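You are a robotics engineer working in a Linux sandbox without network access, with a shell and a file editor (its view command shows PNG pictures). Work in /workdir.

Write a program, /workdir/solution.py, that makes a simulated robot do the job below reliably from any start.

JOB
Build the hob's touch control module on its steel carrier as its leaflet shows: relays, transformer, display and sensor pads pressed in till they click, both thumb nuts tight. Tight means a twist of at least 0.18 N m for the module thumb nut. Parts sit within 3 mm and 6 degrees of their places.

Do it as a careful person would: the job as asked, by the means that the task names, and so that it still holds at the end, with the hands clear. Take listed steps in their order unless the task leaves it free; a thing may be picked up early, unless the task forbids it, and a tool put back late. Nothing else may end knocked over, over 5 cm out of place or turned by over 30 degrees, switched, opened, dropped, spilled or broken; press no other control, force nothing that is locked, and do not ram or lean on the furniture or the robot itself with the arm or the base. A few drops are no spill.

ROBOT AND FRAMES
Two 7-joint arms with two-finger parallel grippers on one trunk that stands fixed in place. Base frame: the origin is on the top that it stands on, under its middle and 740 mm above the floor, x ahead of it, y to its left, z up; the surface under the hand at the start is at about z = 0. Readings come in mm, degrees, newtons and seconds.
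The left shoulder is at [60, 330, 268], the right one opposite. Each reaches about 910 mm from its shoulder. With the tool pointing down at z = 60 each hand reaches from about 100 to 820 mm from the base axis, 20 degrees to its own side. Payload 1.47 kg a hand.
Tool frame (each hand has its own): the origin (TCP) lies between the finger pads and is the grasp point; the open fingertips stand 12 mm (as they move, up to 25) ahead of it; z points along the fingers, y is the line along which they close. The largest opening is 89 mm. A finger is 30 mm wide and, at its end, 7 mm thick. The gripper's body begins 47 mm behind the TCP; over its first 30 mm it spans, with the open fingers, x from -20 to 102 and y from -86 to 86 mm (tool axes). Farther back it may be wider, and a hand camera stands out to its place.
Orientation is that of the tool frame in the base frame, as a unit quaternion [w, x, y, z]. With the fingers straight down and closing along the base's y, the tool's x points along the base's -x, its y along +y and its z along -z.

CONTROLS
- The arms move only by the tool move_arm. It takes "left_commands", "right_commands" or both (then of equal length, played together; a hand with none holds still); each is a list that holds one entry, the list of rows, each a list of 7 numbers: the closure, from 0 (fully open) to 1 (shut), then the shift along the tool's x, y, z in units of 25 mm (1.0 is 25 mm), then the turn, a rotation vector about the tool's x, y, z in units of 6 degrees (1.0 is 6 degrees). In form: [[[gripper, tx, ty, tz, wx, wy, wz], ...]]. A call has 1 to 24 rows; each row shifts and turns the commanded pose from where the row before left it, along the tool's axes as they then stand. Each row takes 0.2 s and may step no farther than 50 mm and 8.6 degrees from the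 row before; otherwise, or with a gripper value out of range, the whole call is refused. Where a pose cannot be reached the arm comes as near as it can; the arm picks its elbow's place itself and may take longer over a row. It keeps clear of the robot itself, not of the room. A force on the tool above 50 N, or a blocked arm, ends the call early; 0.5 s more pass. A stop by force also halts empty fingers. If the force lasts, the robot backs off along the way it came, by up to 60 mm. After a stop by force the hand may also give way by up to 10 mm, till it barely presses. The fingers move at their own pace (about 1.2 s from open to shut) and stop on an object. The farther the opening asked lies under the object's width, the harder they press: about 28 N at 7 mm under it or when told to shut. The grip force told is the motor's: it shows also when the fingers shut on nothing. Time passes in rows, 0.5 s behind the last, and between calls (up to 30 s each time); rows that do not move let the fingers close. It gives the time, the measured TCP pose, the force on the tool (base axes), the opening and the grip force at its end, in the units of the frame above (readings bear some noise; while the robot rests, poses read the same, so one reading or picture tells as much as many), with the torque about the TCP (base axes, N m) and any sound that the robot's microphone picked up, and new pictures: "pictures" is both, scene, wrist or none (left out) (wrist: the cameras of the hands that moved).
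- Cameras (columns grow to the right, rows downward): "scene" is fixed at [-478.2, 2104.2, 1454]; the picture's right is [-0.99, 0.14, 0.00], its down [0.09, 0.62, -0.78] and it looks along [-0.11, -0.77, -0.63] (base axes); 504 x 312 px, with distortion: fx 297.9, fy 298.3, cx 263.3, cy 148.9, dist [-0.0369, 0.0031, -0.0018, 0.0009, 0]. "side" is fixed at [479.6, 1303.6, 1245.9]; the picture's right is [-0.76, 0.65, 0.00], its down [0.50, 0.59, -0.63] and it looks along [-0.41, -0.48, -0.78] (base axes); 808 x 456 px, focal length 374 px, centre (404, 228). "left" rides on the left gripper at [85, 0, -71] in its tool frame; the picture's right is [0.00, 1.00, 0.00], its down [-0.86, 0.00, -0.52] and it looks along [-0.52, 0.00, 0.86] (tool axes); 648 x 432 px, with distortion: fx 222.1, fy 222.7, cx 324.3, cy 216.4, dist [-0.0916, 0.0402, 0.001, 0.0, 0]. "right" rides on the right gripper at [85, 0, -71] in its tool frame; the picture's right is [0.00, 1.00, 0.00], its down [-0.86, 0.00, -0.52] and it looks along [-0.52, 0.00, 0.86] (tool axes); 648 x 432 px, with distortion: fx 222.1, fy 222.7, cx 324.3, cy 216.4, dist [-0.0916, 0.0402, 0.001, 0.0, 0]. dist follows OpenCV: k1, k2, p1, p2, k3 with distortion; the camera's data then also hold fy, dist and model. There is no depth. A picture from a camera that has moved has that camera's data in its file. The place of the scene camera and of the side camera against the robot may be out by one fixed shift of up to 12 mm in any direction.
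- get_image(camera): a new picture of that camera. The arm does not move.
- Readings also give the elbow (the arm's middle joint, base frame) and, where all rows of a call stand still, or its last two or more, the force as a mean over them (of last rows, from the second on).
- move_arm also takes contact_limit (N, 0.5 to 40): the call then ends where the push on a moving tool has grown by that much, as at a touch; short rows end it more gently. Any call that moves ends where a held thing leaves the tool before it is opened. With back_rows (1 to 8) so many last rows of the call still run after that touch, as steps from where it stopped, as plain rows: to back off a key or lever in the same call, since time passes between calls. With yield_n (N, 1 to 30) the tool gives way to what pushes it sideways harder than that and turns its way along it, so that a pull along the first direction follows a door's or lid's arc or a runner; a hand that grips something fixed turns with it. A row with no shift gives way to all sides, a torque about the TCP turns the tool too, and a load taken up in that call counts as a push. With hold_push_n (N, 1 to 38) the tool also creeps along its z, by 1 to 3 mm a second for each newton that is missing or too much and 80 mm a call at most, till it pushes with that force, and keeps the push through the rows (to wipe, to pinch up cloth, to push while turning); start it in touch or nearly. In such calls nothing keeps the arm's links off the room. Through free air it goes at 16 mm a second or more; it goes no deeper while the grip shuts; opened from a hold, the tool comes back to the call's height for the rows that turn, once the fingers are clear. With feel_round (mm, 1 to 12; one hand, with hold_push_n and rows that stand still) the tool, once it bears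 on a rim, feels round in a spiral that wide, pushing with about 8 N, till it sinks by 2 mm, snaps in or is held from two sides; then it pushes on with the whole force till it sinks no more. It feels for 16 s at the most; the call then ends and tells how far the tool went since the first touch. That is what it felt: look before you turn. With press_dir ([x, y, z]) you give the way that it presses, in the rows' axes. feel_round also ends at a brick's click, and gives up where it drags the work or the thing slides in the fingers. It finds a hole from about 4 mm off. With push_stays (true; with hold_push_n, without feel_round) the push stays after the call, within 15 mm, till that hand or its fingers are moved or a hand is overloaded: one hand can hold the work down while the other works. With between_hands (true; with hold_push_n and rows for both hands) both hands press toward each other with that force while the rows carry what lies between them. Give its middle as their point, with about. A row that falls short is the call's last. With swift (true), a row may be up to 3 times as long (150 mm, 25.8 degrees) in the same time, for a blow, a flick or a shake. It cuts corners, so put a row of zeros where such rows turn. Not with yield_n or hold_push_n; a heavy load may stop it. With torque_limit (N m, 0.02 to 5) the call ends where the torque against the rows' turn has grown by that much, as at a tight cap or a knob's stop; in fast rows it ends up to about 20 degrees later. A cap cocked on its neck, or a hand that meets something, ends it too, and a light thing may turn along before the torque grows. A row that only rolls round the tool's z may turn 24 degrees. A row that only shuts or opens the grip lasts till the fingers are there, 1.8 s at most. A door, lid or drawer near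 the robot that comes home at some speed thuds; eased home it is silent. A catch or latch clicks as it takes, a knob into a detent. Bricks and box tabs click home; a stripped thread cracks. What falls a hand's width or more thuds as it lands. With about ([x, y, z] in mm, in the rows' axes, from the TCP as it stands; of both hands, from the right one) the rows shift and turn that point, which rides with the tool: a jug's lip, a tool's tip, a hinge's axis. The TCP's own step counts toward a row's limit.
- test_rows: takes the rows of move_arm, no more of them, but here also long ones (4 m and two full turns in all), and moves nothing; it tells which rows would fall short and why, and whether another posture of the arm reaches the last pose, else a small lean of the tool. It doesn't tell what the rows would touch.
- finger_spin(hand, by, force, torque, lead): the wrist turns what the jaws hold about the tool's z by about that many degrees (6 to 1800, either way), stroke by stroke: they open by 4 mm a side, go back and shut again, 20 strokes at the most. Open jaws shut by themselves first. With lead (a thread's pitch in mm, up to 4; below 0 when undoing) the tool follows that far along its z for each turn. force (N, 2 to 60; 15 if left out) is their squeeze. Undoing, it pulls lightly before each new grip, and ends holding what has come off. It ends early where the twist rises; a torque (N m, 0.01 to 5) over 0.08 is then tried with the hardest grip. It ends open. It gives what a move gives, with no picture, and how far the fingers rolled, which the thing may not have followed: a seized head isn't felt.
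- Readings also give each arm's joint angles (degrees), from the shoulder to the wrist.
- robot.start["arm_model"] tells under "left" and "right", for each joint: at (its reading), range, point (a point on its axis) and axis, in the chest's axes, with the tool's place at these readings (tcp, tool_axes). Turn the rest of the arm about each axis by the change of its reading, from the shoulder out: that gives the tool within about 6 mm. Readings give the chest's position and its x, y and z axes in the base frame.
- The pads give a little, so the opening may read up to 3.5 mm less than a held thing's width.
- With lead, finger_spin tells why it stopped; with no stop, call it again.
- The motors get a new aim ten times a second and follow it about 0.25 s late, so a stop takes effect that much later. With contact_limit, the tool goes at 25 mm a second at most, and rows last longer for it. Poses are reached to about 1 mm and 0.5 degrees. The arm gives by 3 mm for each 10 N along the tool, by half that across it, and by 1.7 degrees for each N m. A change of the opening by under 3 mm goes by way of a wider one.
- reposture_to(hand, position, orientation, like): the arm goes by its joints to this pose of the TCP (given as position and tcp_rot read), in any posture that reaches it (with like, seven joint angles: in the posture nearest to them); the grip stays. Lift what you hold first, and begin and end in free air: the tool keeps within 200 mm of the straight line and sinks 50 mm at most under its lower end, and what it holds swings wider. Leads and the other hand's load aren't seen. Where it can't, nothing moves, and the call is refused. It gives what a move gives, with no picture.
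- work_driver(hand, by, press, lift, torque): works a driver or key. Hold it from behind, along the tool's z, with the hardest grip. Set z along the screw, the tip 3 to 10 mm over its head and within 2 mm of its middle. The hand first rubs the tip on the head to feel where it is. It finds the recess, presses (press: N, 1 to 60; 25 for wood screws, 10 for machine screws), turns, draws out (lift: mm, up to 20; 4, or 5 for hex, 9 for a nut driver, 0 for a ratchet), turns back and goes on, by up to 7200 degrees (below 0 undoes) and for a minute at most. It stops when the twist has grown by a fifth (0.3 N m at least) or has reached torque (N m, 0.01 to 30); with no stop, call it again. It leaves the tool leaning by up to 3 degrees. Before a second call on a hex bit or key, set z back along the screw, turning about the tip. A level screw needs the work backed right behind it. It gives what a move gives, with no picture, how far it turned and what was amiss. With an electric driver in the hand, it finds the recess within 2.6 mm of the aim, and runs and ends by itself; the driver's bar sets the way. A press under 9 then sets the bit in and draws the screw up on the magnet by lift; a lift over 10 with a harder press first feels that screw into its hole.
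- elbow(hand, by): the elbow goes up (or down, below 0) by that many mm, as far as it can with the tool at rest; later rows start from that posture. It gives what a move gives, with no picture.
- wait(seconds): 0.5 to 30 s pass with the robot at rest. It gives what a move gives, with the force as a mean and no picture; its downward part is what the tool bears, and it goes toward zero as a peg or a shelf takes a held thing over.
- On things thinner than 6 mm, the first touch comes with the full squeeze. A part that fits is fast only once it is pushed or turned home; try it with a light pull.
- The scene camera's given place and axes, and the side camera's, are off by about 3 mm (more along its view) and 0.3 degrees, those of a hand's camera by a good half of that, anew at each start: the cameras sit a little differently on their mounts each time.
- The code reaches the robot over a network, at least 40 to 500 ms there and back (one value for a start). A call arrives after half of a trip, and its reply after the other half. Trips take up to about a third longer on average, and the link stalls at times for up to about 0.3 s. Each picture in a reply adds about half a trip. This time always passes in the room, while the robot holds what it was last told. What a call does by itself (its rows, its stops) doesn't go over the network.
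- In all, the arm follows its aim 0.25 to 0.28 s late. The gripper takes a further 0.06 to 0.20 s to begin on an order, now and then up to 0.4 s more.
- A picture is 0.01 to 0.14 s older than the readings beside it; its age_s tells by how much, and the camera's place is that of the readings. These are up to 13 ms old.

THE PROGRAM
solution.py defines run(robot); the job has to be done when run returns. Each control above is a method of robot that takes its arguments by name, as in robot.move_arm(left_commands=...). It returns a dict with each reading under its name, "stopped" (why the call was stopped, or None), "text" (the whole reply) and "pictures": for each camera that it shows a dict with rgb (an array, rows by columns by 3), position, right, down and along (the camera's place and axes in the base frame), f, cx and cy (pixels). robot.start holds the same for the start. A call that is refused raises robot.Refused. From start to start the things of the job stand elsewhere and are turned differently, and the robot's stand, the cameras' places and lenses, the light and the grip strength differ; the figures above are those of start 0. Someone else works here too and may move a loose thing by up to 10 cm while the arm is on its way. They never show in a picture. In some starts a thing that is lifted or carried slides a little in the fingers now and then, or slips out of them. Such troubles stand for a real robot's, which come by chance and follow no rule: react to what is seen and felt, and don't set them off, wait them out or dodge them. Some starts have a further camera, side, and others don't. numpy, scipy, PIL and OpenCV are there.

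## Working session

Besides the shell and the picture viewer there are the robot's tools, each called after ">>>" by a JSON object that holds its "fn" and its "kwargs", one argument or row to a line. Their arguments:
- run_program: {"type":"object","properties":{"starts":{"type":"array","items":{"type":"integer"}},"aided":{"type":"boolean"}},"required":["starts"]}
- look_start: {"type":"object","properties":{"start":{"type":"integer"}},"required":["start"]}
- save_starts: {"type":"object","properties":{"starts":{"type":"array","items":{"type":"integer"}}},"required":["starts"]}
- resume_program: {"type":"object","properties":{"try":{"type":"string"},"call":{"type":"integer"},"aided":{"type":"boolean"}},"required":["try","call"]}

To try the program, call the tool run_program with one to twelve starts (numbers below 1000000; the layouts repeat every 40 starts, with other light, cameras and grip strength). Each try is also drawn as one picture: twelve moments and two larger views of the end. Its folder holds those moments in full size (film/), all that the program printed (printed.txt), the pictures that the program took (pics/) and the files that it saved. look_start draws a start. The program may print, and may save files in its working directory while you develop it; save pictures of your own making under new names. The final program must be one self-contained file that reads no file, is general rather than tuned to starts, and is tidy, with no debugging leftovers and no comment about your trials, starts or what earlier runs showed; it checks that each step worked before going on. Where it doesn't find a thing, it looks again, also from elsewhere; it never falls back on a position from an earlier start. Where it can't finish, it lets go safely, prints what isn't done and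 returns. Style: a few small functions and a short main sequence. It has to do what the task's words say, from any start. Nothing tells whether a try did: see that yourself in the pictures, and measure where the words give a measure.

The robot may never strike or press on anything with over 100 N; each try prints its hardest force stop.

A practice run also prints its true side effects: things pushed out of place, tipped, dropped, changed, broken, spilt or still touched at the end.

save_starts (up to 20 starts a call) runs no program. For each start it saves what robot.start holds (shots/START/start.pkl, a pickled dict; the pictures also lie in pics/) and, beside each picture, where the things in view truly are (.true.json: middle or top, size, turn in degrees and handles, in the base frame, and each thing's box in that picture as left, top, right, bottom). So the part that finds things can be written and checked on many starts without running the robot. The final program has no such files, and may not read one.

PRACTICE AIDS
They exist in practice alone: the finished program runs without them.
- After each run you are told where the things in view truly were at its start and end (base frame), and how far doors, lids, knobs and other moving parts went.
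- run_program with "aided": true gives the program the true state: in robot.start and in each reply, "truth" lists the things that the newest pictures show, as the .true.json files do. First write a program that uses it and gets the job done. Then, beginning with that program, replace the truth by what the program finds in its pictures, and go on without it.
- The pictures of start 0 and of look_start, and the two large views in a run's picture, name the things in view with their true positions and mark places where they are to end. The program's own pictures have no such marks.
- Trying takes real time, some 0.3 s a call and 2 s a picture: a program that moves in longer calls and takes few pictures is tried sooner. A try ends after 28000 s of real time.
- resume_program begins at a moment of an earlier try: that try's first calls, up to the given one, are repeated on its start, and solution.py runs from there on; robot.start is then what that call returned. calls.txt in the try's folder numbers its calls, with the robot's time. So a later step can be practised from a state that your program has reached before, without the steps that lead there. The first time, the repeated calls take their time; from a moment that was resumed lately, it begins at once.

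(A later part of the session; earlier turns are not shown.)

```bash
cd /workdir; cat src/g_cell.py src/h_grip.py
```

```text
# ---------------------------------------------------------------- looking around

def viewpoint(point, yaw, lean, height, slant):
    """The tool's pose at that height from which the camera sees the point at that angle from the vertical."""
    turn = pointing_down(yaw, lean)
    eye = turn @ CAMERA[:3, 3]
    back = (height + eye[2] - point[2]) * np.tan(np.radians(slant))
    return pose((*(point - spin((0, 0, yaw)) @ (back, 0, 0) - eye)[:2], height), turn)


def angle_between(a, b):
    return np.degrees(np.arccos(np.clip(a @ b / norm(a) / norm(b), -1, 1)))


class Cell:
    """The robot and what it knows of its table."""

    def __init__(self, robot):
        self.robot, self.reply = robot, robot.start
        self.arms = [Arm(self, name) for name in ("left", "right")]
        self.room = measure_room([arm.view() for arm in self.arms])
        self.fixtures = [Thing(OVERHANG, pose()), Thing(FOOT, pose()),
                         *(Thing(COLUMN, pose(arm.chain.base)) for arm in self.arms)]
        self.origin, self.fitted, self.plates, self.parts = pose(), [(CARRIER, pose())], {}, []
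        self.leans, self.chance, self.untouched, self.retries = cycle((20, 30, 12)), np.random.default_rng(0), None, 0

    @property
    def module(self):
        return [Thing(kind, self.origin @ seat) for kind, seat in self.fitted]

    @property
    def deck(self):
        """The kind and the seat of the module's uppermost plate."""
        return [(kind, seat) for kind, seat in self.fitted if kind in (CARRIER, *BOARDS)][-1]

    @property
    def furniture(self):
        """The big things that loose parts are not expected on."""
        return [*self.fixtures, *self.module, *(plate for plate in self.plates.values() if plate.kind is not MAT)]

    def relief(self, margin, without=None):
        things = *self.fixtures, *self.module, *self.plates.values(), *self.parts
        return Relief([thing for thing in things if thing is not without and thing.kind is not OVERHANG], margin)

    def neighbours(self, part):
        return [other for other in self.parts if other is not part and norm(other.middle - part.middle) < 80]

    def forget(self, thing):
        self.parts = [part for part in self.parts if part is not thing]
        self.plates.pop(thing.kind, None)

    def align(self, views, held=()):
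        """Corrects the module's place from its uppermost plate. Tells whether that was where it was expected."""
        def merit(result):
            return result[1] - norm(apply(result[0], kind.corners) - apply(self.origin @ seat, kind.corners), axis=1).mean() / 100

        kind, seat = self.deck
        blockers = [*(thing for thing in self.module if thing.pose[2, 3] > seat[2, 3] + 1), *held, *self.plates.values()]
        frame, share = max((fit(views, self.origin @ seat @ flat(x, y, 0), kind.outlines, LEVEL, WIDE_SEARCH, blockers=blockers)
                            for x, y in product((0, -3.5, 3.5), repeat=2)), key=merit)
        if found := share > .48 - .04 * self.retries:
            self.origin = frame @ inv(seat)
        return found

    def calibrate(self, arm):
        """Finds how the arm's camera sits on its mount, from views all round the carrier."""
        views, fits = self.look_round(self.module[0].middle, arms=[arm]), []
        for offset in product((0, -3, 3), (0,), (0, -4, 4)):
            arm.mount[:] = *offset, 0, 0, 0
            fits.append((*fit(views, self.origin, CARRIER.outlines, LEVEL, (12, *WIDE_SEARCH), blockers=self.plates.values(),
                              calibrate=True), arm.mount.copy()))
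        origin, share, arm.mount[:] = max(fits, key=lambda result: result[1])
        if share < .56 - .07 * self.retries:
            arm.mount[:] = 0
            raise Trouble("the carrier is not where it was seen")
        self.origin = origin

    def viewpoints(self, point, yaws, styles, arms=None):
        """Feasible ways to look at a point, as (cost, arm, tool). A style is lean, height and slant."""
        relief, hand, options = self.relief(14), hand_points(WIDEST, 15), []
        for (rank, style), yaw in product(enumerate(styles), yaws):
            tool = viewpoint(point, yaw, *style)
            rise = max(0, 20 - relief.clearance(apply(tool, hand)))
            tool = viewpoint(point, yaw, style[0], style[1] + rise, style[2])
            eye = apply(tool, CAMERA[:3, 3])
            if (rise < 70 and self.room.clearance(apply(tool, hand)).min() > 15
                    and all(hidden(eye, thing.pose, thing.solids[-1:], drum(30, 0, point), 0).mean() < .3
                            for thing in self.fixtures)):
                options += [(arm.cost(WIDEST, tool) + rank + rise / 40, arm, tool) for arm in arms or self.arms]
        return [option for option in options if option[0] < np.inf]

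    def look_from(self, options, count, views=(), point=None):
        """Adds views from the cheapest of the options; with a point, from all round it."""
        def drawback(option):
            cost, arm, tool = option
            way = None if point is None else (apply(tool, CAMERA[:3, 3]) - point)[:2]
            crowding = 0 if point is None else sum(
                max(angle - 130, 115 - angle) / 22 for angle in (angle_between(way, (view.eye - point)[:2]) for view in views))
            return cost + crowding + 1.5 * arm.parked

        views, options, count = list(views), list(options), count + len(views)
        while options and len(views) < count:
            _, arm, tool = options.pop(np.argmin([drawback(option) for option in options]))
            if arm.travel(above(tool, arm.gap), tool):
                if arm.gap < WIDEST - 5:
                    arm.jaws(WIDEST)
                if arm.move(tool):
                    views.append(arm.look())
                arm.lift()
        return views

    def look_round(self, point, styles=((-10, 140, 35), (10, 160, 20)), arms=None, views=()):
        return self.look_from(self.viewpoints(point, ALL_ROUND, styles, arms), 3, views, point)

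    def overlook(self):
        """Views of the whole table from above, each time from elsewhere."""
        views, style = [], (next(self.leans), 215, 10)
        for row, y in enumerate(np.linspace(430, self.room.wall + 170, int((260 - self.room.wall) / 220) + 2)):
            for x in (self.room.front - 140, 160 if abs(y) < 190 else 230)[::(-1) ** row]:
                options = self.viewpoints(np.array((x, y, 0)), range(0, 360, 45), [style], [self.arms[int(y < -20)]])
                views = self.look_from(options, 1, views)
        return views

    def survey(self):
        """Finds everything on the table."""
        low, high, (deck, seat) = (-50, self.room.wall), (self.room.front, 700), self.deck
        views = self.overlook()

        def plate(kind, *levels):
            if found := find_plate(views, kind, levels, low, high):
                return found
            raise Trouble(f"the {kind.name} is not to be seen")

        self.origin = plate(deck, seat[2, 3]).pose @ inv(seat)
        for arm in self.arms[::-1]:
            if not arm.mount.any():
                self.calibrate(arm)
        self.plates |= {board: plate(board, RACK_TOP, 0, MAT_TOP, CARRIER_TOP, 50) for board in BOARDS if board not in dict(self.fitted)}
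        if mat := find_plate(views, MAT, [0], low, high):
            self.plates[MAT] = mat
        if RACK not in self.plates:
            first, second = (self.plates[board].pose for board in BOARDS)
            self.plates[RACK] = Thing(RACK, flat(*(first + second)[:2, 3] / 2, 0, yaw_of(first)))
        self.parts = [guesses[0][1] for guesses in find_parts(views, self.room, low, (high[0], 480), self.furniture, .75)]
        if self.untouched is None:
            self.untouched = [part.middle for part in self.parts]

    def examine(self, point):
        """Looks closely at what is there and at its neighbours. Gives the part nearest to the point, if any."""
        point, views = np.r_[point[:2], 12], []
        for _ in range(2):
            views = self.look_round(point, [(-10, 62, 35), (0, 110, 20), (-20, 80, 55), (-10, 150, 42)], views=views)
            if not views:
                return None
            found = find_parts(views, self.room, point - 70, point + 70, self.furniture, .8)
            found.sort(key=lambda guesses: norm(guesses[0][1].middle - point))
            near = [guesses[0][1] for guesses in found if norm(guesses[0][1].middle - point) < 55]
            self.parts = near + [part for part in self.parts if norm(part.middle - point) > 45
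                                 and all(norm(part.middle - other.middle) > 15 for other in near)]
            if not near or norm(near[0].middle - point) > 25 or not near[0].kind.widths:
                return None
            self.parts[0], share, lead = sharpen(views, found[0], near[1:])
            if share > .55 and lead > .08:
                break
        self.parts[0] = self.which_way_up(self.parts[0], views)
        return self.parts[0]

    def which_way_up(self, part, views):
        """The twin of the part that bears its mark. Takes further views of faces that may hold it."""
        twins = [part.turned(twin) for twin in part.kind.twins]
        for twin in twins * bool(part.kind.mark):
            face = twin.pose[:3, :3] @ twin.kind.mark[0]
            if max(marked(views, other) or 0 for other in twins) < 1 and abs(face[2]) < .6 and all(
                    facing(twin, view.eye) < .7 for view in views):
                yaws = np.degrees(np.arctan2(-face[1], -face[0])) + np.array([0, -20, 20])
                views += self.look_from(self.viewpoints(twin.middle, yaws, [(-20, 55, 55), (-10, 62, 42)]), 1)
        return max(twins, key=lambda twin: belief(views, twin) + .08 * twin.pose[2, 2])

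    def find_part(self, kind):
        """A loose part of that kind, seen from close by; by choice one that has been moved already, else an upright one.

        Where none was made out, it looks at other things too.
        """
        for doubt in (0, 0, 1, 2):
            places = [(int(part.kind is not kind) + int(part.kind.colour not in (kind.colour, is_not_blue)),
                       any(norm(part.middle - place) < 15 for place in self.untouched),
                       tilt_of(part.pose) % 180 > 5, part.middle) for part in self.parts]
            for unlikeness, *_, place in sorted(places, key=lambda place: place[:3]):
                part = self.examine(place) if unlikeness <= doubt else None
                if part and part.kind is kind:
                    return part
                if not part and not unlikeness and not doubt:
                    break
            self.survey()
        raise Lost(f"no {kind.name} is to be found")

    def find_board(self, kind):
        """A board, seen from close by. One that has been dropped need not lie level."""
        board = self.plates[kind]
        views = self.look_round(board.middle)
        level, share = fit(views, board.pose, kind.outlines, LEVEL, WIDE_SEARCH)
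        guesses = [level]
        if views and share < .6:
            planes = np.vstack([tangents(view, opened(view.where(kind.colour), 3), view.clear, board.middle, 170)
                                for view in views])
            guesses += [guess.turned(twin).pose for _, guess, _ in between_planes(kind, planes)
                        if tilt_of(guess.pose) < 60 for twin in kind.twins]
        fits = [(level, share + .06), *(fit(views, guess, kind.outlines, 3, WIDE_SEARCH) for guess in guesses)]
        board.pose, share = max(fits, key=lambda result: result[1])
        if share < .38:
            raise Trouble(f"the {kind.name} is not where it was seen")
        return board
# ---------------------------------------------------------------- taking things up and standing them upright

OPENING, HOVER, UPRIGHT = 11, 34, 4
LEANS = (0, -6, -12, -20, -35, 10, 25, 35, 45, 52, 60)


def grip_pose(kind, yaw, lean, offset, depth):
    """The tool's pose in a part's frame. The middle of its waist lies that far aside and that deep between the fingers."""
    return pose((0, 0, np.mean(kind.waist)), pointing_down(yaw, lean)) @ pose((-offset, 0, depth - fingertip(kind.widths[yaw])))


class Clearance:
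    """Tells how well the open hand fits among the things on the table."""

    def __init__(self, cell, without):
        self.room, self.tight, self.wide = cell.room, cell.relief(2, without), cell.relief(7, without)

    def cost(self, tool, width):
        if self.tight.clearance(apply(tool, hand_points(width + OPENING, 15))) < 0:
            return np.inf
        hand = apply(tool, hand_points(width + OPENING, 4))
        way = np.vstack([apply(backed(tool, rise), hand_points(width + OPENING, 15)) for rise in (0, 30, 60, 90)])
        if self.tight.clearance(hand) < .5 or (room := self.room.clearance(way).min()) < 4:
            return np.inf
        return 2 * (self.wide.clearance(hand) < 0) + max(0, 12 - room)


def seat_poses(cell, arm, part, seat, grip, width):
    """Ways to bring a part held so to its seat, the best first: (cost, a stroke that turns it, the tool's poses through that)."""
    kind, clearance, load, options = part.kind, Clearance(cell, part), apply(inv(grip), part.kind.corners), []
    for stroke in (90, 60, 45, 30) if kind is NUT else (0,):
        for turn in kind.turns:
            tools = [cell.origin @ seat @ flat(0, 0, 0, turn - roll) @ grip for roll in np.unique(np.linspace(0, stroke, 4))]
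            cost = max(clearance.cost(tool, width) for tool in tools) + 3 * (kind is RELAY and turn > 0) - stroke / 10
            if cost < np.inf and (reach := arm.cost(width + OPENING, above(tools[0], width, load), *tools)) < np.inf:
                options.append((cost + reach, stroke, tools))
        if options:
            break
    return sorted(options, key=lambda option: option[0])


def take_for_seat(cell, part, seat, hold):
    """Takes a part so that it can be fitted. Gives the arm, or None if there is no such grip."""
    kind, clearance, options, seating = part.kind, Clearance(cell, part), [], {}
    for (yaw, width), arm in product(kind.widths.items(), cell.arms):
        grip, key = grip_pose(kind, yaw, 0, *hold), (arm, 0 if kind.is_round else yaw)
        cost = clearance.cost(part.pose @ grip, width) + 2 * (width != kind.widths[0])
        if cost < np.inf and key not in seating:
            seating[key] = min((extra for extra, *_ in seat_poses(cell, arm, part, seat, grip, width)), default=np.inf)
        if cost + seating.get(key, 0) < np.inf:
            reach = arm.cost(width + OPENING, backed(part.pose @ grip, 80), part.pose @ grip)
            options.append((cost + seating[key] + reach + arm.parked + 3 * arm.setbacks, arm, grip, width))
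    for cost, arm, grip, width in sorted(options, key=lambda option: option[0])[:6]:
        if cost < np.inf and take(cell, arm, part, grip, width):
            return arm
    return None


def take(cell, arm, part, grip, width):
    """Picks a part up, after a last look at it. Tells whether the arm could get there."""
    if arm.gap > width + OPENING:
        arm.jaws(width + OPENING)
    if not arm.approach(part.pose @ grip):
        return False
    if arm.gap < width + OPENING - 1:
        arm.jaws(width + OPENING)
    if not arm.move(backed(part.pose @ grip, HOVER), 25, contact_limit=10):
        raise Trouble(f"something stands in the way to the {part.kind.name}")
    yaw_slack = 0 if part.kind.is_round and tilt_of(part.pose) < UPRIGHT else 3
    part.pose, share = fit([arm.look()], part.pose, part.kind.outlines, (2, 2, 0, 0, 0, yaw_slack),
                           blockers=cell.neighbours(part))
    if share < .35:
        raise Trouble(f"the {part.kind.name} is no longer where it was")
    tool = part.pose @ grip
    cell.untouched = [place for place in cell.untouched if norm(place - part.middle) > 15]
    arm.settle(backed(tool, HOVER))
    if not arm.move(tool @ inv(backed(tool, HOVER)) @ arm.aim, 5, contact_limit=5) and arm.pose[2, 3] > tool[2, 3] + 2:
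        raise Trouble(f"the fingers met something at the {part.kind.name}")
    if arm.pose[2, 3] > tool[2, 3] + 5:
        arm.lift()
        return False
    grasp(cell, arm, part, width, yaw_slack)
    return True


def grasp(cell, arm, part, width, yaw_slack):
    """Shuts the hand on the part, sees how that lies between the fingers, and lifts it."""
    arm.jaws(0)
    if not width - 5 < arm.gap < width + 3:
        raise Trouble(f"the {part.kind.name} was missed")
    view, place = arm.look(), inv(arm.pose) @ part.pose
    place = view.tool @ pose((0, -apply(place, part.kind.middle)[1], 0)) @ place
    place = fit([view], place, part.kind.outlines, (1.5, 1.5, 0, 0, 0, yaw_slack), blockers=cell.neighbours(part))[0]
    arm.held, arm.source = Thing(part.kind, inv(view.tool) @ place), arm.pose
    cell.forget(part)
    if not (arm.move(backed(arm.aim, HOVER), 12) and arm.lift()):
        raise Trouble(f"the {part.kind.name} did not come up")


def let_go(arm):
    """Opens the hand, draws it up, and gives what it held."""
    thing = Thing(arm.held.kind, arm.pose @ arm.held.pose)
    arm.jaws(arm.gap + OPENING)
    arm.held = None
    arm.move(backed(arm.aim, HOVER), 15)
    arm.lift()
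    return thing


def set_down(cell, arm, places):
    """Lays down what the hand holds, at the first of these poses that is in reach."""
    tool = next(filter(arm.approach, places), None)
    if tool is None or not arm.move(raised(tool, 12), 25, contact_limit=8):
        raise Trouble(f"there is no room for the {arm.held.kind.name}")
    arm.lower(15, 2)
    thing = let_go(arm)
    if thing.kind in BOARDS:
        cell.plates[thing.kind] = thing
    else:
        cell.parts.append(thing)
    return thing


def handlings(part):
    """Ways to grip a part and to lay it down nearer to upright: (cost, grip, width, the tool's pose at the origin)."""
    kind = part.kind
    waist = np.outer(np.linspace(*kind.waist, 21), UP)
    for twin, (yaw, width) in product(kind.twins[:1] if kind.mark else kind.twins, kind.widths.items()):
        frame = part.turned(twin).pose
        ahead, aside, up = spin((0, 0, -yaw)) @ frame[2, :3]
        shifts = (0, -12, 12) if kind is DISPLAY and width < 20 else (0,)
        for lean, shift, offset, depth in product(LEANS, shifts, (0, -5, 5, -10, 10), (6, 4, 2.5, 0)):
            relative = (np.degrees(np.arctan2(ahead, up)) + lean + 90) % 360 - 90
            grip = grip_pose(kind, yaw, relative, offset, depth)
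            across, _, along = apply(inv(grip), waist).T
            held = ((np.abs(across) < 14) & (along < fingertip(width) - 1.9)).mean() * np.ptp(kind.waist)
            grip = pose((shift, 0, 0)) @ grip
            for most, goal in product((60, 68, 76), (-90, 0, 90, 180, 270)):
                release = np.clip(relative - goal, min(lean, -20), most)
                rest = abs(relative - goal - release)
                if (abs(aside) < .5 and held > 1.5 and rest < (14 if kind is SPACER else 24)
                        and (most == 60 or release > most - 8)):
                    tool = pose(turn=pointing_down(0, release))
                    corners = apply(tool @ inv(grip), kind.corners)
                    drop = max(0, corners[:, 2].min() - apply(tool, hand_points(width + OPENING, 100))[:, 2].min())
                    if drop < 3:
                        cost = (rest / 6 + 9 - 9 * np.cos(np.radians(goal)) + abs(lean) / 25 + 15 / held
                                + 4 / (depth + 1) + abs(offset) / 8 + abs(shift) / 8 + abs(aside) * 5 + drop)
                        yield cost, inv(part.pose) @ frame @ grip, width, pose(
                            (*-corners.mean(0)[:2], drop - corners[:, 2].min())) @ tool


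def endwise_handlings(part):
    """Ways to grip a lying part by its two ends and to lay it down as it lay, as those above."""
    axis, length = part.pose[:3, 2], round(np.ptp(part.kind.corners[:, 2]))
    height = part.middle[2] - apply(part.pose, part.kind.corners)[:, 2].min()
    heading = np.degrees(np.arctan2(axis[1], axis[0]))
    for side, lean, offset, depth in product((-90, 90), LEANS[:7], (0, -6, 6, -11, 11), (4, 1)) if abs(axis[2]) < .2 else ():
        tool = pose(turn=pointing_down(heading + side, lean)) @ pose((-offset, 0, depth - fingertip(length)))
        yield (35 + abs(lean) / 25 + abs(offset) / 8 - depth,
               inv(part.pose) @ pose(part.middle) @ tool, length, raised(tool, height))


def level_handlings(board):
    """Ways to grip a board somewhere along its edges and to lay it down level, as those above.

    One that leans sideways may also be gripped as if it lay level beside its lower edge.
    """
    roll = np.degrees(np.arcsin(board.pose[2, 1]))
    edge = pose((0, -np.sign(roll) * board.kind.widths[0] / 2, 0))
    for (yaw, width), offset in product(board.kind.widths.items(), range(-100, 101, 20)):
        grip = grip_pose(board.kind, yaw, 0, offset, 3.4)
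        yield abs(offset) / 15, grip, width, flat(0, 0, 0, -yaw) @ grip
        if 2 < abs(roll) < 25:
            yield (abs(offset) / 15 + 5,
                   edge @ pose(turn=spin((-roll, 0, 0))) @ inv(edge) @ grip, width, flat(0, 0, 0, -yaw) @ grip)


def free_frames(cell, part, footprint):
    """Level places on the table, in no order, with room all round that footprint."""
    relief, frames = cell.relief(9, part), []
    spots = cell.chance.uniform((160, cell.room.wall + 130, 0), (cell.room.front - 70, 260, 0), (2000, 3))
    around = relief.under(spots[:, None] + np.vstack([drum(size, 0) for size in (0, 25, 50, 70)]))
    spots[:, 2] = around[:, 0]
    spots = spots[(np.ptp(around, axis=1) == 0) & (around[:, 0] <= (CARRIER_TOP if part.kind in BOARDS else MAT_TOP))
                  & np.all([norm(spots - arm.chain.base, axis=1) > 205 for arm in cell.arms], 0)]
    relief = cell.relief(18, part)
    for turn in (flat(0, 0, 0, yaw) for yaw in ANY_TURN):
        points = spots[:, None] + apply(turn, footprint)
        frames += [pose(spot) @ turn
                   for spot in spots[(relief.clearance(points) > -.5) & (cell.room.clearance(points).min(1) > 20)]]
    return cell.chance.permutation(frames)


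def free_places(cell, arm, part, grip, width, tool):
    """The tool's pose, taken to free places; first those that suit both arms and leave room round the module."""
    relief, hand, options = cell.relief(9, part), apply(tool, hand_points(width + OPENING, 8)), []
    for frame in free_frames(cell, part, apply(tool @ inv(grip), skin(part.kind.corners, 15)) * (1, 1, 0)):
        points = apply(frame, hand)
        if relief.clearance(points) > -.5 and cell.room.clearance(points).min() > 20:
            if (cost := arm.cost(width + OPENING, backed(frame @ tool, 95), frame @ tool)) < np.inf:
                cost += min(9, *(arm.other.cost(width, frame @ pose((0, 0, 25), pointing_down(turn))) for turn in (0, 180))) / 2
                cost += max(0, 100 - (np.abs(apply(inv(cell.origin), frame[:3, 3])[:2]) - CARRIER.corners.max(0)[:2]).max()) / 40
            options.append((cost, frame @ tool))
            if len(options) > 150 or sum(cost < np.inf for cost, _ in options) > 11:
                break
    return [tool for cost, tool in sorted(options, key=lambda option: option[0]) if cost < np.inf]


def reachable_handlings(cell, part):
    """The handlings for which there is room and reach, three at most for each way of holding the hand."""
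    def crowding(grip):
        return max(0, *(130 - norm(((part.pose @ grip)[:3, 3] - arm.chain.base)[:2]) for arm in cell.arms)) / 4

    clearance, tried = Clearance(cell, part), Counter()
    every, most = (level_handlings(part), np.inf) if part.kind in BOARDS else ([*handlings(part), *endwise_handlings(part)], 3)
    for cost, grip, width, release in sorted(every, key=lambda handling: handling[0] + crowding(handling[1])):
        tool = part.pose @ grip
        way = tuple(np.round(tool[:3, :3].ravel(), 2))
        if tried[way] < most and (extra := clearance.cost(tool, width)) < np.inf:
            tried[way] += 1
            for arm in cell.arms:
                if (reach := arm.cost(width + OPENING, backed(tool, 90), tool)) < np.inf:
                    yield cost + crowding(grip) + extra + reach / 2, arm, grip, width, release


def stand_in_the_open(cell, part):
    """Moves a part to a free place and turns it upright, or at least nearer to it. Gives the part; None if it cannot."""
    options = reachable_handlings(cell, part)
    for _ in range(4):
        for _, arm, grip, width, release in sorted(islice(options, 8), key=lambda option: option[0])[:5]:
            places = free_places(cell, arm, part, grip, width, release)
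            if places and take(cell, arm, part, grip, width):
                return set_down(cell, arm, places)
    return None
```

```bash
cd /workdir; cat src/i_build.py
```

```text
# ---------------------------------------------------------------- building the module

STEPS = [(POWER_BOARD, 0, 24), *((RELAY, x, 27) for x in RELAY_PLACES), (TRANSFORMER, 60, 27),
         *((SPACER, x, 27) for x in STUDS), (TOUCH_BOARD, 0, 57), *((NUT, x, 60) for x in STUDS),
         (DISPLAY, 18, 61), *((PAD, x, 60) for x in PAD_PLACES)]
TWIST = .25


def fetch(cell, kind, seat):
    """Gets a part of that kind into a hand, upright. Gives the arm."""
    part = cell.find_board(kind) if kind in BOARDS else cell.find_part(kind)
    for _ in range(6):
        for hold in kind.holds:
            if (kind in BOARDS or tilt_of(part.pose) < UPRIGHT) and (arm := take_for_seat(cell, part, seat, hold)):
                return arm
        if not (moved := stand_in_the_open(cell, part)):
            raise Trouble(f"there is no way to grip the {kind.name}")
        part = cell.find_board(kind) if kind in BOARDS else cell.examine(moved.middle)
        if not part or part.kind is not kind:
            raise Trouble(f"the {kind.name} did not stay where it was laid")
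    raise Trouble(f"the {kind.name} will not stand upright")


def check_hold(arm, view):
    """Follows the part where it has slid along the fingers, and makes sure that it is still held."""
    kind, slack = arm.held.kind, (2, 0, 2, 0, 2, 0) if arm.held.kind in BOARDS else (0, 0, 3, 0, 0, 0)
    fits = [fit([view], raised(view.tool @ arm.held.pose, -slide), kind.outlines, slack, axes=view.tool[:3, :3])
            for slide in (0, 3, 6)]
    frame, share = max(fits, key=lambda result: result[1])
    arm.held.pose = inv(view.tool) @ frame
    if share < .3 or arm.gap < 5:
        raise Trouble(f"the {kind.name} is no longer held as it was")


def approach_seat(arm, options):
    """Goes above the seat in the first of these ways that proves open. Gives its stroke and the tool's pose."""
    for _, stroke, tools in options:
        if arm.approach(*tools):
            return stroke, tools[0]
    raise Trouble(f"the seat of the {arm.held.kind.name} is out of reach")


def line_up(cell, arm, seat):
    """Brings the held part to just above whatever takes it in.

    Gives the tool's pose at the seat, the height of that rim, and how far the hand can roll there.
    """
    kind = arm.held.kind
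    stroke, tool = approach_seat(arm, seat_poses(cell, arm, arm.held, seat, inv(arm.held.pose), round(arm.gap)))
    rim = -Relief(cell.module, 2).clearance(apply(cell.origin @ seat, skin(kind.corners * (1, 1, 0), 3)))
    seat, views = inv(cell.origin) @ tool @ arm.held.pose, []
    for height in (rim + 30, rim + 7):
        if not arm.move(raised(tool, height), 25, contact_limit=8):
            raise Trouble(f"something stands in the way of the {kind.name}")
        views.append(arm.look())
        check_hold(arm, views[-1])
        if kind not in BOARDS and not cell.align(views, [Thing(kind, view.tool @ arm.held.pose) for view in views]):
            raise Trouble("the module is not where it was")
        tool = cell.origin @ seat @ inv(arm.held.pose)
    arm.settle(raised(tool, rim + 4))
    return tool, rim, stroke


def thread(arm, tool, rim, forces):
    """Tries the part lightly on its pins, each time set a little differently, till it slides onto them."""
    for along, across, turn in sorted(product((0, -1, 1), (0, -1, 1), (0, -1, 1, -2, 2)), key=norm)[:23]:
        trial = raised(tool @ arm.held.pose @ flat(1.3 * along, 1.2 * across, 0, .45 * turn) @ inv(arm.held.pose), rim + 3)
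        arm.move(trial, 6)
        arm.settle(trial)
        arm.lower(8, 1.5)
        for force, height in zip(forces, (rim + 3, rim - 1)):
            if rim - 4 < arm.pose[2, 3] - tool[2, 3] < height:
                arm.press(force)
        if arm.pose[2, 3] - tool[2, 3] < rim - 4:
            return
    arm.move(raised(tool, rim + 3), 6)


def push_home(arm, tool, rim):
    """Lowers the part into its seat, feels for the way in where it sticks, and presses it till it clicks or bears."""
    def short():
        return arm.pose[2, 3] - tool[2, 3]

    kind, arm.clicked = arm.held.kind, False
    if kind is PAD or kind in BOARDS:
        thread(arm, tool, rim, (6, 9) if kind is PAD else (2, 2))
    if not arm.clicked:
        arm.lower(short() + 2, 3)
    if short() > rim - 1.5 and kind in (SPACER, NUT):
        arm.press(7)
    if short() > rim - 1.5 and kind is not PAD and not arm.clicked:
        arm.press(10 if kind in CLICKING else 6, feel_round=4)
    if kind in CLICKING:
        for force in (6, 9, 12, 16, 22):
            if not arm.clicked and (short() < 2 or force < 12):
                arm.press(force)
        return arm.clicked
    for limit in (5, 8, 12):
        if short() > (7.5 if kind is NUT else .5) and short() < rim - 1.5:
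            arm.lower(short() + 2, limit)
    return short() < (7.5 if kind is NUT else 4) and arm.gap > kind.widths[0] - 6


def tighten(cell, arm, seat, stroke):
    """Spins the nut, stroke by stroke, till it is tight. Tells whether it is, and has run down its thread before.

    Where the hand has no room for a stroke, it takes hold from another side.
    """
    grip, turned = grip_pose(NUT, 0, 0, 0, 3), 0
    start = raised(arm.pose, (cell.origin @ seat @ grip)[2, 3] - arm.pose[2, 3])
    sides = iter(seat_poses(cell, arm, arm.held, seat, grip, NUT.widths[0]) * 40)
    with suppress(Trouble, cell.robot.Refused):
        while turned < 5000:
            arm.grip = 1 - (NUT.widths[0] + OPENING) / WIDEST
            arm.heed(cell.robot.finger_spin(hand=arm.name, by=stroke, force=15, torque=TWIST, lead=1), None)
            turned += float(cell.reply["fingers rolled"])
            if stop := cell.reply["stopped"]:
                if "no room" not in stop and "blocked" not in stop:
                    return "torque asked for" in stop and turned > 1400
                arm.jaws(NUT.widths[0] + OPENING)
                arm.lift()
                stroke, start = approach_seat(arm, sides)
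            arm.move(start)
    return False


def install(cell, kind, seat):
    if kind in BOARDS and not cell.align(cell.look_round(cell.module[0].middle)):
        raise Trouble("the module is not where it was")
    arm = fetch(cell, kind, seat)
    arm.setbacks += 1
    tool, rim, stroke = line_up(cell, arm, seat)
    if not push_home(arm, tool, rim):
        raise Trouble(f"the {kind.name} did not go in")
    fast = kind is not NUT or tighten(cell, arm, seat, stroke)
    let_go(arm)
    if not fast:
        raise Lost("a thumb nut does not run down tight")
    cell.fitted.append((kind, seat))
    arm.setbacks = arm.other.setbacks = 0


def clear_hands(cell):
    """Lays what a hand still holds back where it was taken, and raises the hands."""
    for arm in cell.arms:
        if arm.held and arm.gap < 5:
            arm.held = None
        if not arm.held and not arm.parked:
            arm.jaws(arm.gap + 4)
        arm.lift()
        if arm.held:
            set_down(cell, arm, [arm.source])


def install_with_care(cell, kind, seat):
    for cell.retries in range(6):
        try:
            clear_hands(cell)
            if cell.retries or RACK not in cell.plates:
                cell.survey()
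            return install(cell, kind, seat)
        except (Trouble, cell.robot.Refused) as trouble:
            print(f"Trying again: {trouble}.")
    raise Lost(f"the {kind.name} could not be fitted")


def withdraw(cell):
    """Leaves the hands empty and well above the table, with a last look at the module."""
    clear_hands(cell)
    if len(cell.fitted) > 1 and not cell.align(cell.look_round(cell.module[0].middle, [(-10, 200, 40), (10, 200, 25)])):
        print("The module does not show where it was built.")


def run(robot):
    cell = Cell(robot)
    try:
        for kind, x, z in STEPS:
            install_with_care(cell, kind, flat(x, 0, z))
    except Lost as reason:
        print(f"Giving up: {reason}. Not fitted:", ", ".join(kind.name for kind, _, _ in STEPS[len(cell.fitted) - 1:]))
    with suppress(Trouble, robot.Refused):
        withdraw(cell)
```

```bash
cd /workdir; cat src/e_kinds.py src/f_find.py
```

```text
# ---------------------------------------------------------------- the things of the job

@dataclass(eq=False)
class Kind:
    """A kind of thing. Its frame lies in the middle of its underside.

    solids, lines: its convex pieces, and flat outlines that show on them
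    colour:        the test that its pixels pass
    twins:         the turns that leave its shape as it is
    mark:          (face, reader) for what tells the twins apart; the reader gives 1 or more where it is plain
    widths:        its width between the fingers, for each yaw of the tool at which it can be held
    waist:         the heights between which the fingers may hold it
    turns:         the yaws with which it fits its seat
    holds:         how far aside and how deep the middle of its waist may lie between the fingers when it is fitted
    """
    name: str
    solids: list
    lines: tuple = ()
    colour: callable = is_not_blue
    twins: tuple = ((0, 0, 0),)
    mark: tuple = ()
    widths: dict = None
    waist: tuple = ()
    turns: tuple = (0,)
    holds: tuple = ((0, 4),)

    @property
    def is_round(self):
        return len(self.turns) > 2

    @cached_property
    def corners(self):
        return np.vstack(self.solids)

    @cached_property
    def middle(self):
        return (self.corners.min(0) + self.corners.max(0)) / 2

    @cached_property
    def outlines(self):
        return [*self.solids, *self.lines]


@dataclass(eq=False)
class Thing:
    kind: Kind
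    pose: np.ndarray

    @property
    def solids(self):
        return self.kind.solids

    @property
    def middle(self):
        return apply(self.pose, self.kind.middle)

    def turned(self, vector):
        middle = self.kind.middle
        return Thing(self.kind, self.pose @ pose(middle, spin(vector)) @ pose(-middle))


def faces(solid):
    return [solid[solid[:, axis] == bound[axis]] for axis in range(3) for bound in (solid.min(0), solid.max(0))]


def rings(widths, heights, xs=(0,)):
    return [drum(width, 0, (x, 0, height)) for width in widths for height in heights for x in xs]


def read_label(tones):
    """The relay's rating is printed in white, above its middle."""
    above, on, below = (tones([(x, -10.7, z) for x in range(-5, 6)])[:, 0].mean() for z in (17.5, 14, 10))
    return ((above + below) / 2 - on) / .15


def read_hole(tones):
    """The pad has a hole in its underside."""
    return (tones(drum(9, 0))[:, 2].min() - tones(drum(1.2, 0))[:, 2].mean()) / .15


def read_digits(tones):
    return -tones([(x, y, 14) for x in range(-15, 16, 2) for y in (-3, 0, 3)])[:, 1].mean() / .1


def read_coil(tones):
    return (tones([(0, -9, 20.4), (0, 9, 20.4)])[:, 1].mean() - tones([(-10, 0, 24), (10, 0, 24)])[:, 1].mean()) / .3


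def read_terminal(tones):
    return -tones([(x, -40, 24) for x in range(-100, -39, 3)])[:, 0].mean() / .3


def read_pegs(tones):
    """The mat bears two thin pegs."""
    return np.mean([np.clip(np.percentile(tones(drum(22, 0, (x, 80, 17)))[:, 0], 15)
                            - tones(drum(4, 2, (x, 80, 17)))[:, 0].min(), 0, .4) for x in (-90, -30)]) / .4


HALF_TURN, BOX_TURNS = ((0, 0, 0), (0, 0, 180)), ((0, 0, 0), (0, 0, 180), (180, 0, 0), (0, 180, 0))
STUDS, RELAY_PLACES, PAD_PLACES = (-104, 104), (-75, -45, -15, 15), (-70, -35, 70)
ALL_ROUND, ANY_TURN, EDGE_HOLDS = range(0, 360, 30), range(0, 360, 15), tuple(product((0, -40, 40), (7.5, 3.4)))

RELAY = Kind("relay", [box((15.4, 21.4, 20))], faces(box((15.4, 21.4, 20))), is_blue, BOX_TURNS, ((0, -1, 0), read_label),
             {0: 22, 180: 22, 90: 16, 270: 16}, (0, 20), (0, 180))
TRANSFORMER = Kind("transformer", [box((31.5, 27.5, 6)), box((31.5, 10.3, 18), (0, 0, 6)), box((18, 25.2, 12), (0, 0, 8.4))],
                   [box((31.5, 10.3, 0), (0, 0, 24))], mark=(UP, read_coil),
                   widths={0: 26, 180: 26, 90: 32, 270: 32}, waist=(8, 20), turns=(0, 180))
SPACER = Kind("spacer", [drum(15, 30)], rings((6.6, 15), (0, 30)), is_grey, BOX_TURNS[::2], (),
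              dict.fromkeys(ALL_ROUND, 15), (0, 30), ANY_TURN)
NUT = Kind("thumb nut", [drum(26.3, 9, (0, 0, 5)), drum(12.5, 5)], rings([6.4], (0, 14)) + rings([26.3], (5, 14)), is_yellow,
           widths=dict.fromkeys(ALL_ROUND, 26), waist=(5, 14), turns=ANY_TURN)
DISPLAY = Kind("display", [box((40, 18, 14))], [box((37, 15, 0), (0, 0, 14)), *faces(box((40, 18, 14)))[:4]], is_grey,
               BOX_TURNS[::2], (UP, read_digits), {0: 18, 180: 18, 90: 40, 270: 40}, (4, 14), (0, 180))
PAD = Kind("sensor pad", [drum(15.6, 15)], rings([15.6], (0, 15)), is_grey, BOX_TURNS[::2], ((0, 0, -1), read_hole),
           dict.fromkeys(ALL_ROUND, 16), (0, 15), ANY_TURN)

CARRIER = Kind("carrier", [box((249.5, 67.3, 3), (0, 0, 12)), box((269, 89.5, 12)), box((69.5, 12, 12), (-70, -38, 12)),
                           *(drum(5.8, 59, (x, 0, 15)) for x in STUDS)], (), is_black, HALF_TURN, (UP, read_terminal))
POWER_BOARD = Kind("power board", [box((240, 56, 3)), box((36.6, 32.6, 4), (60, 0, 3)),
                                   *(box((20.6, 26.6, 4), (x, 0, 3)) for x in RELAY_PLACES)],
                   rings([15], [3], STUDS), is_brown, HALF_TURN, (), {0: 56, 180: 56}, (0, 3), (0,), EDGE_HOLDS)
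TOUCH_BOARD = Kind("touch board", [box((240, 56, 3)), box((44.6, 22.6, 4), (18, 0, 3)),
                                   *(drum(3, 7, (x, 0, 3)) for x in PAD_PLACES)],
                   rings([15], [3], STUDS) + rings([21], [3], PAD_PLACES),
                   is_green, HALF_TURN, (), {0: 56, 180: 56}, (0, 3), (0,), EDGE_HOLDS)
MAT = Kind("mat", [box((238, 218, 1), (0, 0, 8)), box((250, 230, 8)), *(drum(5, 12, (x, 80, 9)) for x in (-90, -30))],
           (), is_mat, HALF_TURN, (UP, read_pegs))
RACK = Kind("rack", [box((290, 245, 12)), *(box((16, 200, 12), (x, 0, 12)) for x in (-60, 60))])
COLUMN = Kind("column", [drum(128, 14), drum(92, 200)])
FOOT = Kind("foot of the trunk", [drum(102, 60), drum(84, 95)])
OVERHANG = Kind("plate on the trunk", [box((135, 56, 22), (8, 0, 86))])
MAT_TOP, CARRIER_TOP, RACK_TOP = 9, 15, 24
BOARDS, CLICKING = (POWER_BOARD, TOUCH_BOARD), (RELAY, TRANSFORMER, DISPLAY, PAD)


# ---------------------------------------------------------------- finding things in pictures

def chart(low, high, z, cell):
    """A level grid of points."""
    x, y = np.meshgrid(np.arange(low[0], high[0], cell), np.arange(low[1], high[1], cell), indexing="ij")
    return np.stack([x, y, np.full(x.shape, float(z))], -1)


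def patches(mask):
    """The connected patches of a mask, the largest first."""
    labels = cv2.connectedComponents(mask.astype(np.uint8))[1]
    return [labels == label for label in np.argsort(-np.bincount(labels.ravel())[1:]) + 1]


def votes(views, masks, usable, points):
    """For each point, how many views show it within their mask, and how many show it at all."""
    return (sum(view.pick(mask & free, points) > .5 for view, mask, free in zip(views, masks, usable)),
            sum(view.pick(free, points) > .5 for view, free in zip(views, usable)))


def measure_room(views):
    points = chart((0, -900), (700, 400), 0, 3)
    wood = opened(votes(views, [view.where(is_wood) for view in views], [view.clear for view in views], points)[0], 5)
    return Room(np.percentile(np.where(wood, points[..., 1], 0).min(1)[wood.any(1)], 25),
                np.percentile(np.where(wood, points[..., 0], 0).max(0)[wood.any(0)], 60))


def facing(thing, eye):
    """How squarely the thing's marked face looks at the eye."""
    return thing.pose[:3, :3] @ thing.kind.mark[0] @ (eye - thing.middle) / norm(eye - thing.middle)


def marked(views, thing):
    """How plainly the mark shows where it would be on the thing, from 0 to 1; None where no view can tell."""
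    views = [view for view in views if thing.kind.mark and facing(thing, view.eye) > .45
             and view.shows(apply(thing.pose, [thing.kind.middle]))[0]]
    if not views:
        return None
    view = max(views, key=lambda view: facing(thing, view.eye) ** 2 / norm(view.eye - thing.middle))
    return np.clip(thing.kind.mark[1](lambda points: view.pick(view.tones, apply(thing.pose, [points]))[0]), 0, 1)


def belief(views, thing):
    reading = marked(views, thing)
    return .4 if reading is None else reading


def plate_guesses(views, kind, level, low, high):
    """Poses on that level at which the first solid of a big flat thing covers its colour best."""
    (length, width, _), top = np.ptp(kind.solids[0], axis=0), kind.solids[0][:, 2].max()
    points, pattern = chart(low, high, level + top, 3), chart((-180, -180), (181, 181), 0, 3)
    coloured, seen = votes(views, [view.where(kind.colour) for view in views], [view.clear for view in views], points)
    share, options = (coloured / np.maximum(seen, 1)).astype(np.float32), []
    for yaw in range(0, 180, 3):
        outside = (np.abs(apply(flat(0, 0, 0, -yaw), pattern)[..., :2]) - (length / 2, width / 2)).max(-1)
        inner, border = outside < 0, (outside > 0) & (outside < 12)
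        match = cv2.filter2D(share, -1, inner / inner.sum() - .5 * border / border.sum(), borderType=cv2.BORDER_CONSTANT)
        options.append((match.max(), flat(*points.reshape(-1, 3)[match.argmax(), :2], level, yaw)))
    return [frame for match, frame in sorted(options, key=lambda option: -option[0])[:5] if match > .2]


def find_plate(views, kind, levels, low, high):
    """A big flat thing that stands on one of these levels; None if there is none."""
    fits = []
    for level in levels:
        for frame, twin in product(plate_guesses(views, kind, level, low, high), kind.twins):
            near = sorted(views, key=lambda view: norm(view.eye - frame[:3, 3]) / (view.shows(frame[None, :3, 3])[0] + .1))[:4]
            place, share = fit(near, Thing(kind, frame).turned(twin).pose, kind.outlines, (4, 4, 0, 0, 0, 2), (6, 4, 2.5, 1.5))
            if share > .15:
                fits.append((share + belief(near, Thing(kind, place)) / 4, Thing(kind, place)))
        if any(score > .7 for score, _ in fits):
            break
    return max(fits, key=lambda result: result[0], default=(0, None))[1]


def tangents(view, mask, usable, middle, reach=34):
    """Planes from the camera that touch the mask's patch at that point, as rows of outward normal and offset."""
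    sight, pixel = (middle - view.eye) / norm(middle - view.eye), view.project(middle)
    ways = drum(2, 0) @ Rotation.align_vectors(sight, UP)[0].as_matrix().T
    window = usable & view.covered(pose(middle), [reach * ways], 1)
    rims = cv2.findContours((mask & window).astype(np.uint8), cv2.RETR_EXTERNAL, cv2.CHAIN_APPROX_NONE)[0]
    rims = [rim[:, 0] for rim in rims if cv2.pointPolygonTest(rim, pixel.tolist(), True) > -4]
    if not rims:
        return np.zeros((0, 4))
    rim = np.vstack(rims)
    rays = view.rays(rim)
    slopes = rays @ ways.T / (rays @ sight)[:, None]
    normals = ways - slopes.max(0)[:, None] * sight
    normals /= norm(normals, axis=1, keepdims=True)
    columns, rows = rim[slopes.argmax(0)].T
    return np.c_[normals, normals @ view.eye][cv2.erode(window.astype(np.uint8), np.ones((5, 5)))[rows, columns] > 0]


def between_planes(kind, planes):
    """Guesses at how the part may lie so that it touches the planes: (mean miss, thing, whether it lies flat)."""
    normals, offsets, corners = planes[:, :3], planes[:, 3], kind.corners - kind.middle

    def room(turns):
        return offsets - (normals @ turns @ corners.T).max(-1)

    def misses(values):
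        return np.r_[room(spin(values[3:]) @ turn) - normals @ values[:3], values[3:] / 10]

    def guess(place, turn, lies_flat):
        miss = np.sqrt(np.log1p((room(turn) - normals @ place) ** 2).mean())
        return miss, Thing(kind, pose(place, turn) @ pose(-kind.middle)), lies_flat

    for lying in ((0, 0), (45, 0), (90, 0), (135, 0), (180, 0), (0, 90)):
        turns = spin(np.outer(np.arange(144) * 5, UP)) @ spin((*lying, 0))
        heights = np.repeat((0, MAT_TOP), 72) - (corners @ turns[0, 2]).min()
        left = room(turns) - np.outer(heights, normals[:, 2])
        places = left @ np.linalg.pinv(normals[:, :2]).T
        best = np.abs(left - places @ normals[:, :2].T).sum(1).argmin()
        place, turn = np.r_[places[best], heights[best]], turns[best]
        if sum(lying) % 90 == 0:
            yield guess(place, turn, True)
        values = least_squares(misses, np.r_[place, 0, 0, 0], loss="cauchy", x_scale=(1, 1, 1, 4, 4, 4), max_nfev=20).x
        yield guess(values[:3], spin(values[3:]) @ turn, False)


def identify(views, usable, cells):
    """Guesses at what stands on these points, and how; the best first."""
    middle, guesses = cells.mean(0), []
    near = sorted(zip(views, usable), key=lambda pair: norm(pair[0].eye - middle))
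    near = [(view, free) for view, free in near if view.pick(free, cells[None]).mean() > .7][:5]
    blue, yellow = (np.mean([view.pick(view.where(test), cells[None]) for view, _ in near] or 0)
                    for test in (is_blue, is_yellow))
    others = [TRANSFORMER, NUT] if yellow > .1 else [TRANSFORMER, PAD, SPACER, DISPLAY]
    for kind in [RELAY] if blue > .3 else [NUT] if yellow > .8 else others:
        planes = [tangents(view, view.foreground & view.where(kind.colour) | view.black & (kind in (TRANSFORMER, DISPLAY)),
                           free, middle) for view, free in near]
        if sum(len(some) > 8 for some in planes) >= 2:
            guesses += between_planes(kind, np.vstack(planes))
    return sorted(guesses, key=lambda guess: guess[0])


def find_parts(views, room, low, high, others, share):
    """For each small thing within the bounds, a list of guesses. It must show in that share of the views."""
    points, found = chart(low, high, MAT_TOP + 2.5, 1.5), []
    usable = [view.clear & (room.clearance(view.ground) > 3) & (view.ground[..., 0] > -55) for view in views]

    def explain(thing):
        for view, free in zip(views, usable):
            free &= ~view.covered(thing.pose, thing.solids, 2)

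    def unexplained():
        taken, seen = votes(views, [view.foreground for view in views], usable, points)
        return [points[patch] for patch in patches(opened((taken >= 2) & (taken >= share * seen), 3))]

    for thing in others:
        explain(thing)
    for _ in range(2):
        for cells in unexplained():
            guesses = identify(views, usable, cells) if 30 < len(cells) < 1500 else []
            if guesses and guesses[0][0] < 1.4:
                found.append(guesses)
                explain(guesses[0][1])
    return found + [[(0, Thing(Kind("something", [np.vstack([cells * (1, 1, 0), cells + (0, 0, 14)])]), pose()), False)]
                    for cells in unexplained() if len(cells) > 20]


def sharpen(views, guesses, neighbours):
    """Fits the guesses to the edges. Gives the best one, its share of fitting outline, and its lead over other ways of lying."""
    options = []
    for miss, thing, lies_flat in guesses:
        if miss < guesses[0][0] + .7:
            kind, slack = thing.kind, (1.5, 1.5, .6, 0, 0, 5) if lies_flat else (1.5, 1.5, 1.5, 6, 6, 6)
            thing = max((thing.turned(twin) for twin in kind.twins), key=lambda twin: belief(views, twin))
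            frame, share = fit(views, thing.pose @ pose(kind.middle), [solid - kind.middle for solid in kind.outlines],
                               slack, (4, 3, 2, 1.5, 1.5), blockers=neighbours)
            thing = max((Thing(kind, frame @ pose(-kind.middle)).turned(twin) for twin in kind.twins),
                        key=lambda twin: belief(views, twin))
            options.append((share + .08 * lies_flat + .12 * belief(views, thing), share, thing))
    score, share, best = max(options, key=lambda option: option[0])
    rivals = [other for other, _, thing in options
              if thing.kind is not best.kind or abs(abs(thing.pose[2, 2]) - abs(best.pose[2, 2])) > .2]
    return best, share, score - max(rivals, default=0)
```

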